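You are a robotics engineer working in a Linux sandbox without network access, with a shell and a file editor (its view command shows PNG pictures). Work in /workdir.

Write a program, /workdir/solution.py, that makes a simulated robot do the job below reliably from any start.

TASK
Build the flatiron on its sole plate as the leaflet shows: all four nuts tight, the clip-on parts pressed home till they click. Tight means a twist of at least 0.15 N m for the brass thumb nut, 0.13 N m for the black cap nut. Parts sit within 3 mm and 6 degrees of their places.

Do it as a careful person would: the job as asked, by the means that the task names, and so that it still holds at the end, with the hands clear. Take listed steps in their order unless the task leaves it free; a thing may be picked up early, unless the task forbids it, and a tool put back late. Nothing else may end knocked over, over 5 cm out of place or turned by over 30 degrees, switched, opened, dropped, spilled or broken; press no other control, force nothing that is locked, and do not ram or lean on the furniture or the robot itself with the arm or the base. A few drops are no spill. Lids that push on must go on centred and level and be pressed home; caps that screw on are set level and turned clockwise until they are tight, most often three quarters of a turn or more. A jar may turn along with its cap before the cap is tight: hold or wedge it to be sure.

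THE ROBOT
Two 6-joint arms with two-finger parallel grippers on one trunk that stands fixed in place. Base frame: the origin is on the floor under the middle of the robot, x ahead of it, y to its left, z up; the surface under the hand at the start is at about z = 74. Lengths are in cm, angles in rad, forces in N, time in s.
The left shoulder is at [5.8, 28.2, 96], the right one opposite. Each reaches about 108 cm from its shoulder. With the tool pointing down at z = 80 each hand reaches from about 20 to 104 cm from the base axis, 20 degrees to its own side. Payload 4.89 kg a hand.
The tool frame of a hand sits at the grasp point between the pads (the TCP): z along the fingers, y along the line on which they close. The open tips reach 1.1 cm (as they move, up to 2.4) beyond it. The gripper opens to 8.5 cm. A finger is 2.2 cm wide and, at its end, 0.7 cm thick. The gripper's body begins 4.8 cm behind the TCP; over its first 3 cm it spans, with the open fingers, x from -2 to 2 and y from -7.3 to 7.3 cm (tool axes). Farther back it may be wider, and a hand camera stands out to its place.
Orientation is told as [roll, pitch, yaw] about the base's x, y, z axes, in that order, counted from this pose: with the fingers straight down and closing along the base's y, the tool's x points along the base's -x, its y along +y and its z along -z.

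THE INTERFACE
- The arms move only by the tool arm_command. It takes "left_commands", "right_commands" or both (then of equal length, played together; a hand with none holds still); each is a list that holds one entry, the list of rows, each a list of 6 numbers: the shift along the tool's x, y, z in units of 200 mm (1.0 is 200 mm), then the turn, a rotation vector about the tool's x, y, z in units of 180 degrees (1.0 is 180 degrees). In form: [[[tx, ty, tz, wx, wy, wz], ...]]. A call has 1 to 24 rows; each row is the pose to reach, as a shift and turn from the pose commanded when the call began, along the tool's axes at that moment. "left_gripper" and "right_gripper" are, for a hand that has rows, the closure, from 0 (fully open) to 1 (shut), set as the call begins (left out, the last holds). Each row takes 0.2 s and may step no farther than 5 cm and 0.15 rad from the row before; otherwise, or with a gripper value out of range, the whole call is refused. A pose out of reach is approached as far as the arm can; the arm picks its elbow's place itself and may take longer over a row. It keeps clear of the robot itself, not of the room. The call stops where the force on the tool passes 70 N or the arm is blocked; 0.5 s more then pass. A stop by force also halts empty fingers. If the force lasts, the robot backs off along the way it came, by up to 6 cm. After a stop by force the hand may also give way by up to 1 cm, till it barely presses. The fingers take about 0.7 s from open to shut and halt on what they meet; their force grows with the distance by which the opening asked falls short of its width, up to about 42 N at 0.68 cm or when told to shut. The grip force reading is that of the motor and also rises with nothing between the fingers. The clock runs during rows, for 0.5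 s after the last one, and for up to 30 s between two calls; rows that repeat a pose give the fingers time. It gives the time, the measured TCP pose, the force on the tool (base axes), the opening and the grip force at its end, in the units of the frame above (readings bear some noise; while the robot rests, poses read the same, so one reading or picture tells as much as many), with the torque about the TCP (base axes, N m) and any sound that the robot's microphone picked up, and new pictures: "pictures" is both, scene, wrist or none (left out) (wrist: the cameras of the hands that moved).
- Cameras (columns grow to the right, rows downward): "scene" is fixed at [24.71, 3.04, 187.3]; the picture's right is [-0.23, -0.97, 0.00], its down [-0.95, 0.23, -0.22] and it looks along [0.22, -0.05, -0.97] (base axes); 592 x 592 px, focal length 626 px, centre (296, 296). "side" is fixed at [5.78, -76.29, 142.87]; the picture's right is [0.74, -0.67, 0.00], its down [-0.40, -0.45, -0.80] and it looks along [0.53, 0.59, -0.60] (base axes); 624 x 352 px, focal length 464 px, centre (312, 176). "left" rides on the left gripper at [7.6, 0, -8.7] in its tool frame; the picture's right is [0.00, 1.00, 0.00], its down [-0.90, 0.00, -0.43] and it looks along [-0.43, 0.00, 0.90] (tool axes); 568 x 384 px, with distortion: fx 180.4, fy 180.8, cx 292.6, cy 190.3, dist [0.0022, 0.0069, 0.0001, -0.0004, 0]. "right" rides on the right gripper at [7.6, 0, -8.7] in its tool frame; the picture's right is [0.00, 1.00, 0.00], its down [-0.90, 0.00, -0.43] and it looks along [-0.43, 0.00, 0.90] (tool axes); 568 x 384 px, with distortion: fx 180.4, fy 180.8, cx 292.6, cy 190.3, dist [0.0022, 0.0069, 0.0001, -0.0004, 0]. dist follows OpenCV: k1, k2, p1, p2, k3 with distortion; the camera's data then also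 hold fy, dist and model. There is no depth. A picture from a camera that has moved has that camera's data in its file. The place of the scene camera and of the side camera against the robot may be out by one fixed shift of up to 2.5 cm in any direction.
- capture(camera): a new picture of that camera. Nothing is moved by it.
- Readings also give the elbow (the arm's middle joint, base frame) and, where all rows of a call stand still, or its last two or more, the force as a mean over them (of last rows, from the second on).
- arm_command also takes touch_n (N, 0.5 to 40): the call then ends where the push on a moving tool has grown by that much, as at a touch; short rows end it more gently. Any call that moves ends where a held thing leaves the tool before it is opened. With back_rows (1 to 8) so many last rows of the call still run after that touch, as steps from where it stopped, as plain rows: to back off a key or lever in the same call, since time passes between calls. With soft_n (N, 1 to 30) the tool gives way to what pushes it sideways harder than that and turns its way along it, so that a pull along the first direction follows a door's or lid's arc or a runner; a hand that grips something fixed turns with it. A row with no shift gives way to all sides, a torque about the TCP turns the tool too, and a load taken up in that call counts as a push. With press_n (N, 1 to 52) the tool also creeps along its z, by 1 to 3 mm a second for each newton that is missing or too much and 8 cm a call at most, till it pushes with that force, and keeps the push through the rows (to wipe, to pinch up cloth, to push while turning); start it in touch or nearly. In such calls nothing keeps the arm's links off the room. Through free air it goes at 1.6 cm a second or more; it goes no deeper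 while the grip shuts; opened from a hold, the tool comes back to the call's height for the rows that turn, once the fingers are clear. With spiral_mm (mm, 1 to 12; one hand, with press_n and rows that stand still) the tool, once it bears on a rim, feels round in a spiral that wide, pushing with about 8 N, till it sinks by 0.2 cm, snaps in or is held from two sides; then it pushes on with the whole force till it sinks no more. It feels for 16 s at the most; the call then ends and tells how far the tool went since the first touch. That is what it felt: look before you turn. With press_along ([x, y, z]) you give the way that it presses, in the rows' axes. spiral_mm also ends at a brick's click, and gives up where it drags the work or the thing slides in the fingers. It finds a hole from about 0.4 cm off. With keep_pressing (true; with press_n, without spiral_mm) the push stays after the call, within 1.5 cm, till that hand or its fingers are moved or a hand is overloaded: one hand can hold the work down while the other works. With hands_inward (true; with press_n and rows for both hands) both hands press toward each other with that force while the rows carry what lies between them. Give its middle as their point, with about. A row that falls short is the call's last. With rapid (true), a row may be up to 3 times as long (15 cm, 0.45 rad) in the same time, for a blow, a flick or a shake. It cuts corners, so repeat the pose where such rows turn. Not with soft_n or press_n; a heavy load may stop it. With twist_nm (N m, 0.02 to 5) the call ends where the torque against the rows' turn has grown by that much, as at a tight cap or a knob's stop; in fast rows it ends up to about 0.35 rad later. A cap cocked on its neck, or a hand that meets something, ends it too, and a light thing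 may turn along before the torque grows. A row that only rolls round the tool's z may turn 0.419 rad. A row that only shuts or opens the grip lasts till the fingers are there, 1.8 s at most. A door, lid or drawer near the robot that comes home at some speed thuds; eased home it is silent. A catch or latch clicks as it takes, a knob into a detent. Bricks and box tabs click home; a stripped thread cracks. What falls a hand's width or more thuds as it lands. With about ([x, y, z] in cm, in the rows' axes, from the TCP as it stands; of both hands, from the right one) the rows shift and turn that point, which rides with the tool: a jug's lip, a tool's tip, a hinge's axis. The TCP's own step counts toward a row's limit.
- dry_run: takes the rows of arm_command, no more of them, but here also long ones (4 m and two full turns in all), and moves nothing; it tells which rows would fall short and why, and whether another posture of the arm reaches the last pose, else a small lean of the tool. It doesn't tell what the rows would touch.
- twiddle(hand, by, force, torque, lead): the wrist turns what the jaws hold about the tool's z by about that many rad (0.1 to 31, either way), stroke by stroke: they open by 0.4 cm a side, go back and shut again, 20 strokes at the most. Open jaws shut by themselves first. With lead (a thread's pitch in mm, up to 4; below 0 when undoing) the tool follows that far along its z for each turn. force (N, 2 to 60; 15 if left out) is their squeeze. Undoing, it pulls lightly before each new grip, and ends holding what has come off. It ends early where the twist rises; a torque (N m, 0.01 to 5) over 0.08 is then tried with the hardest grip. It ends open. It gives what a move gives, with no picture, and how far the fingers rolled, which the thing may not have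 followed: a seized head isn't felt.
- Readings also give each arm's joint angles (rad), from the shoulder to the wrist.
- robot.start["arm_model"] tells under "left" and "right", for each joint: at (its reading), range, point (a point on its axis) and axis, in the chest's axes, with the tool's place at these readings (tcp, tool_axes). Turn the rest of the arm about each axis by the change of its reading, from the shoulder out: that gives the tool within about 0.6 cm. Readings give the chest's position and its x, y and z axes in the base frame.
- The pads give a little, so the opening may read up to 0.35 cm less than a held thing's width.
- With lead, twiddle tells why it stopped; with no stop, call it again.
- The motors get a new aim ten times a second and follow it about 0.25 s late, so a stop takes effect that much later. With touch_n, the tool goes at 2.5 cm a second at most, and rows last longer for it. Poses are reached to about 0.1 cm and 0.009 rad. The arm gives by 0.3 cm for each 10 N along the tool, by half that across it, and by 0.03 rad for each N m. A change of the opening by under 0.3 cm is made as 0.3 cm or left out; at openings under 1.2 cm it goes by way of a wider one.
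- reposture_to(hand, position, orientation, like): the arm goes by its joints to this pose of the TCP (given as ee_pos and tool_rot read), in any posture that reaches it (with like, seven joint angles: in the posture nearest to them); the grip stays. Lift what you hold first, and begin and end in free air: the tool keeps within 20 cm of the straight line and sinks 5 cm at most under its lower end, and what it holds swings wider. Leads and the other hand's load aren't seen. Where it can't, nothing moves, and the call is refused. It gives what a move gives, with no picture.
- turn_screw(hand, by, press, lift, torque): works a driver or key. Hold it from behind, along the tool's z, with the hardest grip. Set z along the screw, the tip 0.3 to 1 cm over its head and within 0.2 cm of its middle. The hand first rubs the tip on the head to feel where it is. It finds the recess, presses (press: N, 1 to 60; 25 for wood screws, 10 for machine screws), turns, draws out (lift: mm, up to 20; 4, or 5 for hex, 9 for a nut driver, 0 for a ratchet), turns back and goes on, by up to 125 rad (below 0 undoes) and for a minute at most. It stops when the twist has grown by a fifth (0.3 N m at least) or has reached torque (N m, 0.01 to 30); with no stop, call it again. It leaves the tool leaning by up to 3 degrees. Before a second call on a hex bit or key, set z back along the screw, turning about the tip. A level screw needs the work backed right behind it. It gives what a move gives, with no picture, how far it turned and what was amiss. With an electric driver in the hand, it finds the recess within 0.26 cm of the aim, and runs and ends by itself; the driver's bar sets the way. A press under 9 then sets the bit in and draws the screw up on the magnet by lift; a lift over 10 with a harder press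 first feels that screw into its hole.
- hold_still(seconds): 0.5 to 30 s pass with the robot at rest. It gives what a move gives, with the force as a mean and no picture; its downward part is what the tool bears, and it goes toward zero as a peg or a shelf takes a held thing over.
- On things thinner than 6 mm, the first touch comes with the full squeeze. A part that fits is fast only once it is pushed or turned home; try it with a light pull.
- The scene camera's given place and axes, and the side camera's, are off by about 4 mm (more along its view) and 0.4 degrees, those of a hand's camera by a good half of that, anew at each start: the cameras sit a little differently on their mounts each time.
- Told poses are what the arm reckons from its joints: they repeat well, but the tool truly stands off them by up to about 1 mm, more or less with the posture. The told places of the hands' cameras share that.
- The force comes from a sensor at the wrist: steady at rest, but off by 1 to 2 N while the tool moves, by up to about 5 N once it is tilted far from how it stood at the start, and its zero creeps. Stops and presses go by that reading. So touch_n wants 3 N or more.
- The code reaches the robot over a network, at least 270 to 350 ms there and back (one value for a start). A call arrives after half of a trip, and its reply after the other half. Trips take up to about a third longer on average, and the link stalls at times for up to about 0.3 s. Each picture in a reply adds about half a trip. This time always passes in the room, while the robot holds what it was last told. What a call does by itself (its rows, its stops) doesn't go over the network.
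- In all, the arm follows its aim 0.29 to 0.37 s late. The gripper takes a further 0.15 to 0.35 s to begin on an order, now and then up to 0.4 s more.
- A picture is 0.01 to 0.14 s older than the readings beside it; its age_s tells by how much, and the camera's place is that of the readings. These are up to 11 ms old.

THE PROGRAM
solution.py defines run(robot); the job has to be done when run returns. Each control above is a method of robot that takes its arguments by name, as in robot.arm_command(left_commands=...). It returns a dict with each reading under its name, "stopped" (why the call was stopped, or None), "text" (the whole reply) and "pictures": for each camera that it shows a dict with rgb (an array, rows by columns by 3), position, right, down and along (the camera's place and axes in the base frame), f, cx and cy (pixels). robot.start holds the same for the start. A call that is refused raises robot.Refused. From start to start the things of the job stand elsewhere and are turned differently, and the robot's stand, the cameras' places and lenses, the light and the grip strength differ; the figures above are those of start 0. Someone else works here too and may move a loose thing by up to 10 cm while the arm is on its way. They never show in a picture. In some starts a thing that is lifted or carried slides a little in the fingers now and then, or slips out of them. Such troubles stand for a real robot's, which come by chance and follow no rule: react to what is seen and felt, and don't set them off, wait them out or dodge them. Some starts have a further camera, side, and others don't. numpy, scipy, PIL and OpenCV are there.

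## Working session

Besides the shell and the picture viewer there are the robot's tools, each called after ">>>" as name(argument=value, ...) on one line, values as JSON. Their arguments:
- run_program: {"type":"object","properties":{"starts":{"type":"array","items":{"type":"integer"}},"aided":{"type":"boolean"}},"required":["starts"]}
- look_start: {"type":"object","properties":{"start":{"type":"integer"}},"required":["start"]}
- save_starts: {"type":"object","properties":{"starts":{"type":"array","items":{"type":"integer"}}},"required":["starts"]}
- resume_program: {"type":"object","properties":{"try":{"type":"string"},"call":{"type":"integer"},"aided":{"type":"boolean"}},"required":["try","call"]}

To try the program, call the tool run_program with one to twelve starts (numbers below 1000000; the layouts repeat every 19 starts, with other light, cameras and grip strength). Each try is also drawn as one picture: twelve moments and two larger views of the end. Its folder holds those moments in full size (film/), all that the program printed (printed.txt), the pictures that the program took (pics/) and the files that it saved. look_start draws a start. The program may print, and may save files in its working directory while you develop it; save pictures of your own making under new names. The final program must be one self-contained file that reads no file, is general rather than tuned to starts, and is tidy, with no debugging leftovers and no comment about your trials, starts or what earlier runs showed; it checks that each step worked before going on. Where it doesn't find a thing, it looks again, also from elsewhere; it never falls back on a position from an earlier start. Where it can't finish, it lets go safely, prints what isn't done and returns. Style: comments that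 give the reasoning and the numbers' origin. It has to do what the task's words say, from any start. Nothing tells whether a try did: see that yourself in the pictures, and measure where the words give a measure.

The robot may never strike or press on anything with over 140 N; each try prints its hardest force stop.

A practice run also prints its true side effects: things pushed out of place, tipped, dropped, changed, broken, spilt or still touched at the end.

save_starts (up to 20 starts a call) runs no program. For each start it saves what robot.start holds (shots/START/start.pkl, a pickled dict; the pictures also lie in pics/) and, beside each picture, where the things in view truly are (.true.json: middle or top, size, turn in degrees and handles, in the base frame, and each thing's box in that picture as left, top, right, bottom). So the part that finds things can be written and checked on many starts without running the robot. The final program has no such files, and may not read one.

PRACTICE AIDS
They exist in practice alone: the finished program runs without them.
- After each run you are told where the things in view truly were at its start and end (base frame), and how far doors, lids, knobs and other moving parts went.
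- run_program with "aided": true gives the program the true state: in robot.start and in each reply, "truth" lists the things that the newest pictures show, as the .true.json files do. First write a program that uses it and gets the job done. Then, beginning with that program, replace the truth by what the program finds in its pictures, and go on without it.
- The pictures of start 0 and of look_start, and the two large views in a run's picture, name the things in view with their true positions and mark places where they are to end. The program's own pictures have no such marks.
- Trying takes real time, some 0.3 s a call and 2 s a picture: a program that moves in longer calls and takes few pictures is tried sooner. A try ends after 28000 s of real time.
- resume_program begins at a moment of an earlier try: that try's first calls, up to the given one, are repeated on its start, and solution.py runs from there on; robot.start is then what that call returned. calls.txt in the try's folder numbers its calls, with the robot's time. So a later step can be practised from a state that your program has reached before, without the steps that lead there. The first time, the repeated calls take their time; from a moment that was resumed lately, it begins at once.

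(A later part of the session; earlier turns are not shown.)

```bash
cd /workdir; cat src/d_find.py
```

```text
# ----------------------------------------------------------------------------
# Finding parts: silhouettes on a chart of colour likeness first, then edges
# ----------------------------------------------------------------------------

class Thing:
    """A part where it was last seen."""

    def __init__(self, kind, T, score=1.0):
        self.kind, self.T, self.score = kind, T, score

    @property
    def centre(self):
        return carry(self.T, self.kind.shape.middle)

    @property
    def cloud(self):
        return carry(self.T, self.kind.shape.cloud)

    @property
    def screen(self):
        return self.kind.shape, self.T

    def distance(self, other):
        return self.kind.shape.distance(carry(inv(self.T), other.cloud)).min()

    def lies_on(self, other):
        """Whether this part would be lifted along with the other one."""
        if other is self or self.distance(other) > 0.6:
            return False
        cloud = carry(inv(self.T), other.cloud)
        inside = [self.kind.shape.distance(cloud + z * self.T[2, :3]) < -0.1 for z in (0, 0.6, 1.2, 1.8)]
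        return np.any(inside, axis=0).sum() > 2 * inside[0].sum() + 3


class Ground:
    """The heights of what a part may rest on, in cells of 0.25 cm."""

    def __init__(self, board, things=()):
        self.board = board
        self.heights = np.full((480, 640), TABLE_TOP, np.float32)
        pieces = [carry(board, p) for p in BOARD.shape.pieces + FITTINGS.pieces]
        for points in pieces:
            outline = cv2.convexHull(self.cells(points)[:, ::-1].astype(np.int32))
            cv2.fillConvexPoly(self.heights, outline, float(points[:, 2].max()))
        self.heights[:4 * 18] = 81  # the beam that bears the robot's arms
        if things:
            cloud = np.vstack([thing.cloud for thing in things])
            np.maximum.at(self.heights, tuple(self.cells(cloud).T), cloud[:, 2])
            self.heights = cv2.morphologyEx(self.heights, cv2.MORPH_CLOSE, np.ones((3, 3)))
        self.widened = {0: self.heights}

    def cells(self, points):
        return np.clip(np.rint(points[..., :2] * 4 + (0, 320)).astype(int), 0, (479, 639))

    def under(self, points, margin=0):
        """The greatest height within a margin of each point."""
        if margin not in self.widened:
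            disc = cv2.getStructuringElement(cv2.MORPH_ELLIPSE, (int(8 * margin) + 1,) * 2)
            self.widened[margin] = cv2.dilate(self.heights, disc)
        cells = self.cells(points)
        return self.widened[margin][cells[..., 0], cells[..., 1]]

    def is_flat(self, points):
        return self.under(points, 0.5).max() - self.under(points).min() < 0.1

    def overlap(self, points, margin=0):
        """How far the points would have to be lifted to be clear; below 0 if they are."""
        return (self.under(points, margin) - points[:, 2]).max()

    def headroom(self, points):
        """The lift that lets the points pass safely, also over a part 3.5 cm high that someone has moved."""
        return max(self.overlap(points, 2.0) + 1.5, BOARD_TOP + 4.2 - points[:, 2].min())

    def settle(self, shape, T, tips=(0.05, 0.1, 0.17, 0.25, 0.35, 0.48, 0.6)):
        """The pose in which the part comes to rest here: tipped whichever way lets its weight sink lowest."""
        turns = [(0, 0, 0)] + [(t * np.cos(a), t * np.sin(a), 0) for t in tips for a in np.arange(12) * PI / 6]
        turns = Rotation.from_rotvec(turns).as_matrix()
        centre = carry(T, shape.centroid)
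        points = carry(T, shape.points[::len(shape.points) // 250 + 1]) - centre
        points = points @ turns.transpose(0, 2, 1) + centre
        lifts = (self.under(points) - points[..., 2]).max(1)
        best = np.argmin(lifts + 0.1 * np.arccos(np.minimum(turns[:, 2, 2], 1)))
        return pose(centre + lifts[best] * EZ, turns[best]) @ pose(-centre) @ T


def chart_step(kind):
    return 0.4 if kind.large else 0.2


@functools.cache
def silhouettes(kind, rest):
    """For each heading of a part lying in that way: its turn, and per paint a kernel that weighs the
    silhouette against a rim about it."""
    shape, step, lying = kind.shape, chart_step(kind), kind.rests[rest]
    half = int(shape.radius / step) + 5
    standing = abs(lying[2, 2]) > 0.5
    count = 36 if kind.large else 24 if shape.radius > 1.5 else 12
    if standing:
        count = 1 if kind.spin == 0 or kind is DIAL else count // kind.spin
    found = []
    for k in range(count):
        turn = turned(z=k * 2 * PI / count / (max(kind.spin, 1) if standing else 1)) @ lying
        owner = np.zeros((8 * half + 4,) * 2, np.uint8)
        pieces = [carry(turn, points - shape.middle) for points in shape.pieces]
        for n in np.argsort([points[:, 2].max() for points in pieces]):
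            cells = 4 * (pieces[n][:, 1::-1] / step + half) + 1.5
            outline = cv2.convexHull(np.rint(cells).astype(np.int32))
            cv2.fillConvexPoly(owner, outline, min(int(n) + 1, len(kind.paints)))
        masks = [cv2.resize(np.float32(owner == n + 1), (2 * half + 1,) * 2, interpolation=cv2.INTER_AREA)
                 for n in range(len(kind.paints))]
        kernels = []
        for mask in masks:
            rim = cv2.dilate(mask, cv2.getStructuringElement(cv2.MORPH_ELLIPSE, (7, 7))) - mask
            kernels.append((mask / mask.sum() - rim / rim.sum()) / len(masks))
        found.append((turn, kernels))
    return found


def standing_out(view, paint, board):
    """The likeness to a paint, less what the bare board or the table round it has anyway."""
    like = view.likeness(paint)
    grid = np.mgrid[-19.5:20:1.5, -46.5:47:1.5, 0:1].reshape(3, -1).T
    beyond = np.maximum(np.abs(grid[:, 0]) - 17, np.abs(grid[:, 1]) - 43)
    levels = []
    for points in (grid[beyond < 0], grid[beyond > 1.5]):
        points = carry(board, points)
        points = points[view.sees(points)]
        levels.append(np.median(lookup(like, view.project(points))) if len(points) > 5 else 0)
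    off_board = view.uncovered([(BOARD.shape, board)], grown=1)
    return like - np.float32(levels[0] + (levels[1] - levels[0]) * off_board)


class Charts:
    """Lays the views' likeness to a kind's paints out flat, at the height of its top, and matches silhouettes."""

    def __init__(self, kind, views, ground, known):
        self.kind, self.views, self.ground = kind, views, ground
        self.free = [np.pad(view.uncovered(known)[1:-1, 1:-1], 1) for view in views]
        self.images = [[standing_out(view, paint, ground.board) for paint in kind.paints] for view in views]

    def matches(self, rest, centre, half):
        """The cells about a centre, and one by one each silhouette's turn and its match at those cells."""
        kind, step = self.kind, chart_step(self.kind)
        border = len(silhouettes(kind, rest)[0][1][0]) // 2
        ticks = [c + step * np.arange(-n, n + 1) for c, n in zip(centre, np.int32(np.divide(half, step)) + border)]
        z = BOARD_TOP + max(np.ptp(carry(kind.rests[rest], kind.shape.corners)[:, 2]), 1.4) - 0.4
        cells = np.stack(np.meshgrid(*ticks, z, indexing='ij'), -1)[:, :, 0]
        raised = self.ground.under(cells) - BOARD_TOP
        cells[..., 2] += raised * (raised > 1)  # a part may have fallen on the iron
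        weight = np.zeros(cells.shape[:2], np.float32)
        total = np.array([weight] * len(kind.paints))
        for view, free, images in zip(self.views, self.free, self.images):
            # Steep views count most, as they depend least on the height.
            height = view.eye[2] - z
            reach = np.array([-1.2, 1.2]) * height
            near = tuple(slice(*np.searchsorted(t, e + reach)) for t, e in zip(ticks, view.eye))
            uv = view.project(cells[near])
            seen = lookup(free, uv) * (height ** 2 / np.square(cells[near] - view.eye).sum(-1)) ** 2
            total[:, near[0], near[1]] += [seen * lookup(image, uv) for image in images]
            weight[near] += seen
        charts = total / np.maximum(weight, 0.25)
        inner = (slice(border, -border),) * 2
        return cells[inner], ((turn, sum(cv2.filter2D(c, -1, k) for c, k in zip(charts, kernels))[inner])
                              for turn, kernels in silhouettes(kind, rest))

    def peaks(self, centre, half, count):
        """The places where some silhouette matches best, each with how well."""
        best = 0
        for rest in range(len(self.kind.rests)):
            cells, matches = self.matches(rest, centre, half)
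            best = functools.reduce(np.maximum, (match for _, match in matches), best)
        places = []
        while len(places) < count and best.max() > 0.06:
            place = cells[np.unravel_index(best.argmax(), best.shape)][:2]
            places.append((place, best.max()))
            best[norm(cells[..., :2] - place, axis=2) < min(self.kind.shape.radius + 0.6, 4)] = 0
        return places


def nearest_views(views, point, count=3):
    showing = [view for view in views if view.sees(point[None], 10)[0]] or views
    return sorted(showing, key=lambda view: norm(view.eye - point))[:count]


def about_middle(kind, T, turn):
    return T @ pose(kind.shape.middle) @ turn @ pose(-kind.shape.middle)


def dial_turned(T, views):
    """The dial's pose turned so that its dots lie on the white ones seen, and how clearly they show."""
    angles = np.arange(180) * PI / 90
    circle = carry(T, np.c_[1.25 * np.cos(angles), 1.25 * np.sin(angles), np.full(180, 1.3)])
    if not any((view.eye - circle[0]) @ T[:3, 2] > 0 for view in views):
        return T, 0.0
    light = sum(lookup(view.tones[..., 0], view.project(circle)) * view.sees(circle) for view in views) / len(views)
    dots = sum(np.abs(wrapped(angles + 0.56 * k)) < (0.1 + k / 60) / 1.25 for k in range(10))
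    match = [np.roll(dots - dots.mean(), k) @ light / dots.sum() for k in range(180)]
    return T @ turned(z=angles[np.argmax(match)]), max(match)


def first_guesses(charts, place, views):
    """Poses on the ground near a place whose silhouettes match: the best few, and the best for each way to lie."""
    kind, ground = charts.kind, charts.ground
    found = []
    for rest in range(len(kind.rests)):
        cells, matches = charts.matches(rest, place, (1.7, 1.7) if kind.large else (0.7, 0.7))
        starts = []
        # The silhouette of a squat part says little about its heading, so all are tried.
        for turn, match in sorted(matches, key=lambda m: -m[1].max())[:4 if kind.shape.radius > 1.3 else 12]:
            T = pose(cells[np.unravel_index(match.argmax(), match.shape)]) @ turn @ pose(-kind.shape.middle)
            starts.append(ground.settle(kind.shape, T))
            if gap(T, starts[-1])[1] > 0.15:
                starts.append(ground.settle(kind.shape, T, tips=()))
        slid = sorted((slide(kind, T, views, 0.8 if kind.large else 0.5) for T in starts), key=lambda s: -s[1])
        found += [(T, share + (k == 0)) for k, (T, share) in enumerate(slid)]
    return [T for T, _ in sorted(found, key=lambda f: -f[1])[:7]]


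def identify(charts, place, known, guess=None):
    """The part's best pose near a place. One view gives no height, so then it keeps to the ground.

    With an earlier guess to be checked, the search is thorough: it also tries other tilts and heights.
    """
    kind, ground, views = charts.kind, charts.ground, nearest_views(charts.views, np.r_[place, SOLE_TOP])
    views = [view.behind((shape, T) for shape, T in known
                         if shape in (COVER.shape, HANDLE.shape, PRESSURE_PLATE.shape, DECK.shape, HEATER.shape)
                         and norm(T[:2, 3] - place) < 18) for view in views]

    def fitted(T, reaches=(5, 3, 2)):
        flat = ground.is_flat(carry(T, kind.shape.corners)) and gap(spun(kind, T), levelled(kind, T))[1] < 0.06
        slack = (0.05, 0.05, 0.5, 1, 1, 0.01) if len(views) < 2 else FLAT if flat else FREE
        T = fit(kind, T, views, slack, reaches)
        return Thing(kind, T, agreement(kind, T, views))

    def merit(thing):
        # True holes and screws have a contrast of 0.3 to 1.4, plain faces one of less than 0.2.
        contrasts = mark_contrast(kind, thing.T, views) if kind.two_faced and kind is not DIAL else []
        return thing.score + sum(np.clip(contrast - 0.2, -0.1, 0.1) for contrast in contrasts)

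    def right_way_up(thing):
        """Turned over, a part may have much the same silhouette: only holes, screws or dots tell."""
        twins = [thing.T, about_middle(kind, thing.T, UPSIDE_DOWN)]
        if kind is DIAL:
            top, clear = max((dial_turned(T, views) for T in twins), key=lambda found: found[1])
            return fitted(top if clear > 0.1 else min(twins, key=lambda T: T[2, 2]), (3, 2))
        return max(thing, fitted(twins[1], (3, 2)), key=merit) if kind.two_faced else thing

    things = [fitted(T) for T in first_guesses(charts, place, views)]
    best = max(things, key=lambda thing: thing.score)
    if guess is None:
        return trued(right_way_up(best), views, ground)
    tilt = 0.12 if kind.large else 0.45
    steps = np.diag([tilt, tilt, 0.5 * tilt, 0.4, 0.4, 0.5])
    others = [nudged(best.T, best.centre, np.eye(3), step) for step in (*steps, *-steps)]
    things += map(fitted, [guess] + others + first_guesses(charts, best.centre[:2], views))
    return trued(max(map(right_way_up, things), key=merit), views, ground)


def spun(kind, T):
    """A round part turned about its own axis until its y is level."""
    if kind is FUSE:
        return T @ turned(x=np.arctan2(-T[2, 1], T[2, 2]))
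    return T if kind.spin else T @ turned(z=heading(T[2]))


def levelled(kind, T):
    """The nearest pose in which the part would lie on a level top."""
    T = spun(kind, T)
    up = max((T[:3, :3] @ (rest @ twin)[2, :3] for rest in kind.rests for twin in kind.twins), key=lambda v: v[2])
    tilt = unit(np.cross(up, EZ)) * np.arccos(min(up[2], 1))
    return nudged(T, carry(T, kind.shape.middle), np.eye(3), np.r_[tilt, 0, 0, 0])


def trued(thing, views, ground):
    """The thing laid exactly level, unless the views tell of a tilt; on flat ground they must do so clearly."""
    kind = thing.kind
    free = spun(kind, fit(kind, thing.T, views, FREE, (3, 2)) if len(views) > 1 else thing.T)
    level = fit(kind, levelled(kind, thing.T), views, FLAT, (3, 2))
    free, level = (Thing(kind, T, agreement(kind, T, views)) for T in (free, level))
    share = 0.75 if ground.is_flat(level.cloud) else 0.92 if gap(free.T, level.T)[1] < 0.28 else 1.1
    thing = level if level.score > share * free.score else free
    thing.T = shifted(thing.T, max(0, ground.under(thing.cloud).min() - thing.cloud[:, 2].min()) * EZ)
    return thing


def locate(kind, views, centre, half, ground, known, count):
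    """Candidates for a part within half (x, y) of a centre, best first. Known things are left out."""
    charts = Charts(kind, views, ground, known)
    places = charts.peaks(centre, half, count)
    found = [(identify(charts, place, known), match) for k, (place, match) in enumerate(places)
             if match > 0.45 * places[0][1] or k < count - 2]
    return [thing for thing, match in sorted(found, key=lambda f: -f[0].score * f[1] ** 0.5)]


def find_all(kinds, views, ground, fixed, mistakes):
    """One thing for each entry of kinds, as far as they show on the board or on the table round it.

    Large parts go first, and clear cases before doubtful ones; what is found no longer counts for
    the rest, so that no nut is found in the dial and no terminal block in the handle. Decoys, places
    where a part was sought in vain, and the iron's top are left out until all else has failed.
    """
    things = []
    for large, least in itertools.product((True, False), (0.6, 0.35, 0.25)):
        for kind in dict.fromkeys(kinds):
            wanted = kinds.count(kind) - sum(thing.kind is kind for thing in things)
            if kind.large != large or not wanted:
                continue
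            if least > 0.3:
                known = [thing.screen for thing in things + fixed + [m for m in mistakes if m.kind is kind]]
                known += [(shape, ground.board) for shape in (BEYOND, DECOYS.get(kind)) if shape]
            else:
                known = [thing.screen for thing in things + fixed if large or not thing.kind.large]
            found = locate(kind, views, ground.board[:2, 3] + (1, 2), (24, 50), ground, known, wanted + 3)
            things += [thing for thing in found[:wanted] if thing.score > least]
    return things


def find_sheet(views, images, corner, across, up, xs, ys):
    """The place and heading at which a flat rectangle's rim is brightest inside against outside, or None."""
    size = norm(across), norm(up)
    u, v = np.mgrid[-1.5:size[0] + 2:1.5, -1.5:size[1] + 2:1.5].reshape(2, -1) - 0.01
    depth = np.minimum(np.minimum(u, size[0] - u), np.minimum(v, size[1] - v))
    points = corner + np.outer(u, unit(across)) + np.outer(v, unit(up))
    bands = points[(depth > 0.7) & (depth < 3)][::3], points[depth < -0.7][::3]
    places = np.stack(np.meshgrid(xs, ys, 0), -1).reshape(-1, 1, 3)
    free = [np.pad(view.uncovered([], 9)[1:-1, 1:-1], 1) for view in views]
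    layers = [np.dstack([image * mask, mask]) for image, mask in zip(images, free)]

    def brightness(points):
        total = sum(lookup(layer, view.project(points)) for view, layer in zip(views, layers))
        return (total[..., 0] / np.maximum(total[..., 1], 1)).mean(1)

    best, found = 0.1, None
    for yaw in np.arange(-0.24, 0.25, 0.06):
        inside, outside = (brightness(places + carry(turned(z=yaw), band)) for band in bands)
        match = inside - outside
        if match.max() > best:
            best, found = match.max(), pose(places[match.argmax(), 0], (0, 0, yaw))
    return found


def find_board(views):
    images = [view.likeness('wood') for view in views]
    T = find_sheet(views, images, np.array([-17, -43, BOARD_TOP]), 34 * EX, 86 * EY, range(40, 85), range(-30, 31, 2))
    return None if T is None else fit(BOARD, shifted(T, BOARD_TOP * EZ), views, LEVEL, (8, 5, 3, 2))


def find_leaflet(views, board):
    """The leaflet is the patch of thin dark lines behind the board. Unseen, it is taken to stand close by."""
    images = []
    for view in views:
        lines = cv2.morphologyEx(view.tones[..., 0].copy(), cv2.MORPH_BLACKHAT, np.ones((5, 5)))
        lines *= view.uncovered([(BOARD.shape, shifted(board, (2.5, 0, 0)))], 9)
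        images.append(cv2.morphologyEx(np.minimum(lines / 0.15, 1) ** 2, cv2.MORPH_CLOSE, np.ones((15, 15))))
    T = find_sheet(views, images, np.array([0.4, -20.5, TABLE_TOP + 0.8]), 41 * EY, np.array([12.7, 0, 25]),
                   board[0, 3] + np.arange(17, 36), board[1, 3] + np.arange(-30, 31, 2))
    return shifted(board, (20, 0, TABLE_TOP - BOARD_TOP)) if T is None else shifted(T, TABLE_TOP * EZ)
```

```bash
cd /workdir; cat src/e_arm.py src/f_bench.py
```

```text
# ----------------------------------------------------------------------------
# The arms
# ----------------------------------------------------------------------------

class Trouble(Exception):
    """Something did not go as planned; the step may be tried again."""


DOWN = np.diag([-1.0, 1, -1, 1])  # the tool with its fingers straight down, closing along y
WIDEST = 8.5


def tip(width):
    """How far the finger tips reach beyond the TCP. They swing on links of 5.67 cm (fitted to touches)."""
    return np.sqrt(5.67 ** 2 - (width / 2 - 0.55) ** 2) - 3.23


@functools.cache
def fingers(width):
    """Pad, finger and linkage of both sides at an opening, in the tool's frame."""
    h, end = width / 2, tip(width)
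    link = ((h, end - 3.9), (h + 1.35, end - 3.9), (h + 3.5, end - 4.4), (h / 4 + 6.8, -7), (h / 4 + 6.8, -9.5),
            (0.4, -9.5), (0.4, -4.8))
    side = [box((-1.1, 1.1), (h, h + 0.7), (end - 0.8, end)),
            box((-1.1, 1.1), (h, h + 1.35), (end - 3.9, end - 0.75)),
            np.array([(x, y, z) for y, z in link for x in (-2.1, 2.1)])]
    return Shape(side + [points * (1, -1, 1) for points in side])


# Palm, body, camera, the bracket opposite it and the wrist, each with about half a centimetre to spare.
HAND = Shape([box((-2.3, 2.3), (-4.2, 4.2), (-10, -4.6)), lathe([(4.3, -9.5), (4.3, -18)], sides=12),
              box((3, 10.4), (-3, 3), (-13, -7.8)), box((-6.1, -3), (-2.4, 2.4), (-13.4, -7.9)),
              lathe([(5, -17), (8, -25), (8, -36)], sides=12)])


@functools.cache
def gripper_cloud(width):
    if width != round(width, 1):
        return gripper_cloud(round(width, 1))
    cloud = fingers(width).cloud
    return np.vstack([cloud[cloud[:, 2] > -4], cloud[::5], HAND.corners, HAND.cloud[::12]])


def levelled_hand(T):
    """The turn of the tool with its fingers straight down that is nearest to T."""
    return turned(z=heading(T[:, 1]) - PI / 2) @ DOWN


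def camera_pose(picture):
    axes = np.c_[picture['right'], picture['down'], picture['along']]
    return pose(picture['position'], Rotation.from_matrix(axes).as_matrix())


class Chain:
    """The kinematics of one arm, to choose among poses before moving."""

    REAL = [0, 1, 3, 4, 5, 6]  # the third of the seven joints that are told does not move

    def __init__(self, model, chest):
        self.home = np.array(model['at'])[self.REAL]
        self.lowest, self.highest = np.array(model['range'])[self.REAL].T
        # Folded any farther at the elbow or the wrist, the arm would meet itself (found with dry_run).
        self.highest[2:4] = np.minimum(self.highest[2:4], (2.76, 4.65))
        self.points = np.array(model['point'])[self.REAL] + chest
        self.axes = unit(np.array(model['axis'])[self.REAL])
        turn = Rotation.from_matrix(np.transpose(model['tool_axes'])).as_matrix()
        self.tool = pose(np.add(model['tcp'], chest), turn)

    def forward(self, joints):
        """The tool's pose, and each joint's axis and a point on it."""
        R, t, axes, points = np.eye(3), np.zeros(3), [], []
        for angle, axis, point in zip(joints - self.home, self.axes, self.points):
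            axes.append(R @ axis)
            points.append(R @ point + t)
            R = R @ cv2.Rodrigues(angle * axis)[0]
            t = points[-1] - R @ point
        return pose(t, R) @ self.tool, np.array(axes), np.array(points)

    def solve(self, goal, spare=0.15):
        """Joint angles for a pose, in the posture that the arm starts in, or None if that is near a limit."""
        joints = self.home.copy()
        for _ in range(30):
            T, axes, points = self.forward(joints)
            miss = np.r_[goal[:3, 3] - T[:3, 3], 30 * np.cross(T[:3, 2], goal[:3, 2])]
            if norm(miss) < 0.02:
                break
            swing = axes - np.outer(axes @ T[:3, 2], T[:3, 2])
            J = np.c_[np.cross(axes, T[:3, 3] - points), 30 * swing].T[:, :5]
            step = np.linalg.solve(J.T @ J + np.eye(5), J.T @ miss)
            joints[:5] += step / max(1, np.abs(step).max() / 0.4)
        else:
            return None
        joints[5] = wrapped(joints[5] + np.sign(axes[5] @ T[:3, 2]) * heading(T[:3, :3].T @ goal[:3, 0]))
        within = (joints > self.lowest + spare) & (joints < self.highest - spare)
        # With the elbow or the wrist nearly straight, small moves of the tool need large ones of the joints.
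        return joints if within.all() and joints[2] > 0.35 and np.sin(joints[4]) > 0.4 else None


class Arm:
    def __init__(self, robot, side):
        self.robot, self.side = robot, side
        self.sign = 1 if side == 'left' else -1
        self.chain = Chain(robot.start['arm_model'][side], robot.start['chest position'])
        self.read(robot.start)
        self.aim = self.tool
        self.mount = inv(self.tool) @ camera_pose(robot.start['pictures'][side])
        self.calibrated = False
        self.held = None  # a Thing whose pose is given in the tool's frame
        self.held_width = 0.0
        self.clicked = False
        self.misses = []  # the tool's poses at which taking a part went wrong
        self.parking = pose((40, 66 * self.sign, 106)) @ DOWN  # beyond the end of the board

    def read(self, reply):
        self.reply = reply
        turn = Rotation.from_euler('xyz', reply[f'{self.side}_tool_rot']).as_matrix()
        self.tool = pose(reply[f'{self.side}_ee_pos'], turn) @ DOWN
        self.width = reply[f'{self.side}_gripper_width']
        self.force = np.array(reply[f'{self.side}_wrist_force'])

    def call(self, control, **arguments):
        try:
            self.read(getattr(self.robot, control)(**arguments))
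        except self.robot.Refused as refusal:
            raise Trouble(f'{control} was refused: {refusal}') from refusal
        self.aim = self.tool
        self.clicked |= any(sound in (self.reply.get('heard') or '') for sound in ('snap', 'click'))
        if self.held and self.width < self.held_width - 0.7:
            name, self.held = self.held.kind.name, None
            raise Trouble(f'the {name} slipped out of the fingers')

    def rows(self, poses):
        return {f'{self.side}_commands': [[[*(D[:3, 3] / 20), *(rotvec(D) / PI)] for D in inv(self.aim) @ poses]]}

    def send(self, poses, **options):
        """One call. The aim is carried on, as the reading lags it by the drives' play, unless the call cut it short."""
        self.call('arm_command', **self.rows(poses), **options)
        if not self.reply['stopped'] and 'press_n' not in options:
            self.aim = poses[-1]

    def follow(self, poses, **options):
        """Goes through poses in free air."""
        while poses:
            # A call takes 24 rows, and its rotation vectors must stay well below half a turn.
            count = next((k + 1 for k, T in enumerate(poses[:24]) if gap(self.aim, T)[1] > 1.7), 24)
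            self.send(poses[:count], **options)
            poses = poses[count:]
            if self.reply['stopped']:
                raise Trouble(f'the {self.side} arm was stopped: {self.reply["stopped"]}')
        if gap(self.tool, self.aim)[0] > 1.5:
            self.aim = self.tool
            raise Trouble(f'the {self.side} arm fell short')

    @staticmethod
    def line(A, B, step=4.0):
        distance, angle = gap(A, B)
        count = int(max(distance / step, angle / 0.12)) + 1
        return [between(A, B, (k + 1) / count) for k in range(count)]

    def move(self, goal, step=4.0):
        self.follow(self.line(self.aim, goal, step) + [goal])

    def settle(self, goal):
        """Goes to a pose nearby and makes up for the half millimetre of play in the drives."""
        self.move(goal, 1.0)
        for _ in range(2):
            if gap(self.tool, goal)[0] > 0.025:
                self.send([shifted(self.aim, goal[:3, 3] - self.tool[:3, 3])])

    def touch(self, goal, step=0.4, force=5.0):
        """Goes slowly toward a pose; tells whether it met something on the way."""
        self.send(self.line(self.aim, goal, max(step, gap(self.aim, goal)[0] / 23)), touch_n=force)
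        return bool(self.reply['stopped'])

    def press(self, force, **options):
        """Pushes straight down, whichever way the hand leans, and eases off again.

        Stretched out over the board, the arm gives by 0.04 cm for each newton upward and by half that
        sideways, so its aim ends that far from the tool.
        """
        self.send([self.aim] * 15, press_n=force, press_along=list(-self.aim[2, :3]), **options)
        if not self.reply['stopped']:
            self.aim = shifted(self.tool, -self.force * (0.02, 0.02, 0.042))
            self.send([self.tool] * 2)

    def open(self, width):
        self.send([self.aim], **{f'{self.side}_gripper': float(np.clip(1 - width / WIDEST, 0, 1))})

    def close_on(self, width):
        """Shuts the fingers with their full force; tells whether they met something of that width."""
        self.open(max(width - 1.2, 0))
        self.held_width = self.width
        return abs(self.width - width) < 0.45

    def lift(self, height):
        """Straight up, gently at first."""
        self.follow([shifted(self.aim, z * EZ) for z in (0.2, 0.5, *range(1, height + 1), height)])

    def let_go(self, opening):
        self.held = None
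        self.open(opening)
        self.lift(5)
        self.rest()

    def rest(self, **options):
        """Waits till the hand stands still. If it is farther from its aim than by play, contact has shifted that."""
        self.send([self.aim], **options)
        if (np.array(gap(self.tool, self.aim)) > (0.15, 0.012)).any():
            log('resync', (self.tool - self.aim)[:3, 3], gap(self.tool, self.aim)[1])  #DEV
            self.aim = self.tool

    @property
    def parked(self):
        return gap(self.aim, self.parking)[0] < 1

    @property
    def cloud(self):
        """Points on the hand and on what it holds."""
        return np.vstack([gripper_cloud(self.width)] + ([self.held.cloud] if self.held else []))

    def sweep(self, goal):
        """Poses on a straight line to the goal, turning as the joints would, so that no limit is crossed."""
        start, end = self.chain.solve(self.aim, -0.1), self.chain.solve(goal, 0.03)
        if end is None:
            raise Trouble(f'a pose is out of the {self.side} arm\'s reach')
        if start is None:
            start = np.array(self.reply[f'{self.side}_joint angles'])[Chain.REAL]
        count = int(gap(self.aim, goal)[0] / 4 + np.abs(end - start).sum() / 0.06) + 2
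        turns = (self.chain.forward(joints)[0][:3, :3] for joints in np.linspace(start, end, count)[:-1])
        return [*map(pose, np.linspace(self.aim[:3, 3], goal[:3, 3], count), turns), goal]

    def travel(self, goal, ground):
        """Straight up as far as needed to pass over everything, across, and straight down to the goal."""
        path = self.sweep(goal)
        cloud = self.cloud[::4]
        top = max(T[2, 3] + ground.headroom(carry(T, cloud)) for T in path)
        heights = np.linspace(max(top, self.aim[2, 3]), max(top, goal[2, 3]), len(path))
        path = [shifted(T, (z - T[2, 3]) * EZ) for T, z in zip(path, heights)]
        # Rows may be 5 cm and 0.15 rad long, three times that when rapid, which is for an empty hand.
        limits = np.array((4.8, 0.125) if self.held else (10, 0.36))
        across = path[:1]
        for T, following in zip(path[1:], path[2:]):
            if (gap(across[-1], following) > limits).any():
                across.append(T)
        # The arm follows late and would cut the corners, so it dwells on them.
        up = self.line(self.aim, path[0]) + [path[0]] if top > self.aim[2, 3] + 0.1 else []
        down = [path[-1]] + self.line(path[-1], goal) if top > goal[2, 3] + 0.1 else []
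        self.follow(up + across[1:] + [path[-1]] + down + [goal], rapid=not self.held)

    def look(self, past_load=True):
        """A picture from the hand, once it has come to rest."""
        self.rest(pictures='wrist')
        screens = [(fingers(round(self.width, 1)), self.tool)]
        if self.held and past_load:
            screens.append((self.held.kind.shape, self.tool @ self.held.T))
        view = View(self.reply['pictures'][self.side], self.tool @ self.mount, screens)
        view.tool = self.tool
        return view

    def facing(self, point, turn, distance, aside=0.0, ahead=0.0):
        """The tool's pose from which a point shows that far off, in the middle of what the fingers leave free."""
        return pose(point) @ turn @ pose(-self.mount[:3, 3] - distance * np.array([-0.12 - ahead, aside, 1]))


# ----------------------------------------------------------------------------
# What is known of the bench
# ----------------------------------------------------------------------------

def calibrate(arm, thing, views):
    """Fits the camera's mount and a thing's pose together; the told mount is off by a few mm."""
    stiffness = np.diag(1 / np.square([0.1] * 3 + [1] * 3 + [0.01] * 3 + [0.3] * 3))
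    T, moved = thing.T, np.zeros(12)
    for reach, width in ((8, 6), (8, 5), (6, 4), (5, 3), (4, 2), (3, 1.5), (3, 1.2), (3, 1.2)):
        H, g = stiffness.copy(), -stiffness @ moved
        for view in views:
            view.camera = view.tool @ arm.mount
            edges = Edges(thing.kind, T, [view], reach)
            offset, clear = edges.nearest(width)
            weight = clear * edges.length * trust(offset, width) / width
            J = np.c_[edges.motion(T[:3, 3], np.eye(3)), -edges.motion(view.eye, view.camera[:3, :3])]
            H += J.T @ (J * weight[:, None])
            g += J.T @ (weight * offset)
        step = np.linalg.solve(H, g)
        T = nudged(T, T[:3, 3], np.eye(3), step[:6])
        arm.mount = arm.mount @ pose(step[9:], step[6:9])
        moved += step
    for view in views:
        view.camera = view.tool @ arm.mount
    thing.T = T


class Bench:
    def __init__(self, robot):
        self.left, self.right = self.arms = Arm(robot, 'left'), Arm(robot, 'right')
        self.board = self.leaflet = None
        self.built = []  # the sole plate and what is on it
        self.loose = []
        self.mistakes = []  # things that a close look did not bear out
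        self.surveys = 0

    @property
    def iron(self):
        return self.built[0].T

    @property
    def fixed(self):
        return self.built + [Thing(STUDS, self.iron), self.leaflet]

    def ground(self, *without):
        return Ground(self.board, [thing for thing in self.fixed + self.loose if thing not in without])

    def other(self, arm):
        return self.right if arm is self.left else self.left

    def park(self, arm):
        if not arm.parked and self.board is not None:
            arm.travel(arm.parking, self.ground())

    def take_turn(self, arm):
        self.park(self.other(arm))

    def arms_for(self, point):
        """Both arms, the nearer one first."""
        return self.arms if point[1] > self.board[1, 3] else self.arms[::-1]

    def go_near(self, arm, T, point):
        """Goes to a pose, or as far above it as the things below need. If that is out of reach, the hand is swung
        about a point that it faces, which brings the wrist nearer or farther. Tells whether it got there."""
        ground = self.ground()
        axis = unit(np.cross(EZ, T[:3, 3] - arm.chain.points[0]))
        swings = itertools.product((0, -0.12, 0.12, -0.25, 0.25, -0.4, 0.4), (0, -0.3, 0.3))
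        for lean, spin in sorted(swings, key=lambda swing: abs(swing[0]) + 0.5 * abs(swing[1])):
            goal = pose(point, lean * axis) @ turned(z=spin) @ pose(-point) @ T
            goal = shifted(goal, max(0, ground.headroom(carry(goal, arm.cloud))) * EZ)
            if arm.chain.solve(goal) is not None and arm.chain.solve(shifted(goal, 5 * EZ), 0.06) is not None:
                arm.travel(goal, ground)
                return True
        return False

    def look_at(self, arm, point, poses):
        return [arm.look() for T in poses if self.go_near(arm, T, point)]

    def find_board(self):
        """Looks down from 40 cm, where each camera takes in half of the table, and from farther out if need be.

        A hand that holds something only moves aside, low over the board, where a slip would do no harm.
        """
        for arm in self.arms:
            if arm.held:
                aside = np.r_[self.board[:2, 3] + (-5, 30 * arm.sign), arm.aim[2, 3]]
                self.go_near(arm, pose(aside, arm.aim[:3, :3]), aside)
        views = []
        for x in (66, 48, 80):
            for arm in (arm for arm in self.arms if not arm.held):
                T = pose((x, 26 * arm.sign, 114)) @ DOWN
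                arm.move(T) if self.board is None else arm.travel(T, self.ground())
                views.append(arm.look())
            board = find_board(views) if len(views) > 2 else None
            if board is not None:
                keep('overview', views)  #DEV
                self.built = self.built or [Thing(SOLE, board @ SOLE_ON_BOARD)]
                self.place_board(board)
                self.leaflet = Thing(LEAFLET, find_leaflet(views, board))
                return
        raise Trouble('the board is not to be seen')

    def place_board(self, board):
        """If someone has moved the board, what is on it has gone along."""
        by = board @ SOLE_ON_BOARD @ inv(self.iron)
        for thing in self.built + self.loose * bool(gap(by @ self.iron, self.iron)[0] > 0.7):
            thing.T = by @ thing.T
        self.board = board

    def sweep(self, arm):
        """Four views from 20 cm up that cover the arm's half of the board and the table round it.

        Each survey takes them from other places, so that what was hidden or in shadow shows.
        """
        self.take_turn(arm)
        offset = (0, -3, 3)[self.surveys % 3]
        places = [(x + offset, arm.sign * (y - offset), 19) for x, y in ((-5, 12), (13, 12), (13, 34), (-5, 34))]
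        return [arm.look() for place in carry(self.board, places) if self.go_near(arm, pose(place) @ DOWN, place)]

    def find_loose(self, kinds, views):
        self.place_board(fit(BOARD, self.board, views, LEVEL, (6, 4, 2)))
        self.loose = find_all(kinds, views, Ground(self.board, self.built), self.fixed, self.mistakes)
        keep('survey', views, self.board, self.iron, self.leaflet.T, self.loose)  #DEV
        log('survey', agreement(BOARD, self.board, views), self.board[:2, 3], [(t.kind.name, round(float(t.score), 2)) for t in self.loose])  #DEV

    def calibrate(self, arm):
        """Views the clearest plate on the arm's side with the hand turned and tilted in several ways."""
        self.take_turn(arm)
        plates = [thing for thing in self.loose if thing.kind in (INSULATOR, DECK, PRESSURE_PLATE)]
        if not plates:
            raise Trouble('no plate is to be seen')
        thing = max(plates, key=lambda thing: thing.score + (self.arms_for(thing.centre)[0] is arm))
        ways = ((0, 0.45, 0, 0), (0, 0, 0.45, 0), (0, -0.45, 0, 0), (-1.4, 0, 0, 0.3),
                (-2.4, 0, 0, -0.3), (0, 0, 0, 0), (1.4, 0, 0, -0.3), (2.4, 0, 0, 0.3))
        views = self.look_at(arm, thing.centre, [
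            arm.facing(thing.centre, turned(z=-yaw * arm.sign) @ DOWN @ turned(roll, pitch), 17, aside)
            for yaw, roll, pitch, aside in ways])
        views = [view.behind(other.screen for other in self.loose if other is not thing) for view in views]
        keep(f'calib_{arm.side}', views, arm.mount, thing)  #DEV
        told = arm.mount
        calibrate(arm, thing, views)
        scores = [agreement(thing.kind, thing.T, [view]) for view in views]
        log('calibrated', arm.side, thing.kind.name, (inv(told) @ arm.mount)[:3, 3], rotvec(inv(told) @ arm.mount), np.array(scores))  #DEV
        if len(views) < 6 or sorted(scores)[1] < 0.5 * thing.score:
            arm.mount = told
            raise Trouble(f'the views of the {thing.kind.name} do not agree')
        arm.calibrated = True

    def survey(self, kinds):
        """Finds the board and the loose parts, and at first calibrates the cameras on the way."""
        self.find_board()
        views = {arm: self.sweep(arm) for arm in self.arms}
        self.surveys += 1
        if not all(arm.calibrated for arm in self.arms):
            self.find_loose([kind for kind in kinds if kind.large], sum(views.values(), []))
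            for arm in self.arms[::-1]:
                if not arm.calibrated:
                    self.calibrate(arm)
                    for view in views[arm]:
                        view.camera = view.tool @ arm.mount
        self.find_loose(kinds, sum(views.values(), []))

    def inspect(self, arm, thing):
        """Makes sure of a loose part and its pose from three close views, which take in both of its ends."""
        self.take_turn(arm)
        kind, T = thing.kind, thing.T
        axis = T[:3, 0] if kind.large else T[:3, 2] if abs(T[2, 2]) < 0.7 else EY
        turn = turned(z=wrapped(2 * heading(axis) - PI) / 2) @ DOWN
        views = self.look_at(arm, thing.centre, [arm.facing(thing.centre, turn, 16 if kind.large else 13, aside, ahead)
                                                 for aside, ahead in ((0.65, 0), (0, 0.3), (-0.65, 0))])
        if len(views) < 2:
            raise Trouble(f'the {kind.name} is out of reach')
        loose = [other.screen for other in self.loose if other is not thing]
        charts = Charts(kind, views, self.ground(thing), loose)
        found = identify(charts, thing.centre[:2], loose + [other.screen for other in self.built], T)
        keep(f'inspect_{kind.name}', views, found, T)  #DEV
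        log('inspect', kind.name, found.score, 'was', thing.score, 'moved', norm(found.centre - thing.centre), found.centre, 'tilt', np.degrees(np.arccos(found.T[2, 2].clip(-1, 1))))  #DEV
        if found.score < max(0.25, 0.5 * thing.score):
            self.mistakes.append(thing)
            raise Trouble(f'the {kind.name} is not where it was')
        thing.T, thing.score = found.T, found.score

    def views_of(self, arm, thing, turn):
        """Two views of the whole of a part on the iron, from either side, with the hand turned as it works there."""
        distance = max(13, 1.12 * np.ptp(thing.cloud @ turn[:3, 0]))
        top = np.r_[thing.centre[:2], thing.cloud[:, 2].max() - 1]
        views = self.look_at(arm, top, [arm.facing(top, turn, distance, aside) for aside in (0.5, -0.5)])
        if len(views) < 2:
            raise Trouble('the iron is out of reach')
        return views

    def measure(self, thing, views):
        """A part of the iron as the views show it; what was fitted after it may hide it."""
        later = self.built[self.built.index(thing) + 1:]
        views = [view.behind(other.screen for other in later) for view in views]
        T = fit(thing.kind, thing.T, views, FLAT, (5, 3, 2))
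        return Thing(thing.kind, T, agreement(thing.kind, T, views))
```

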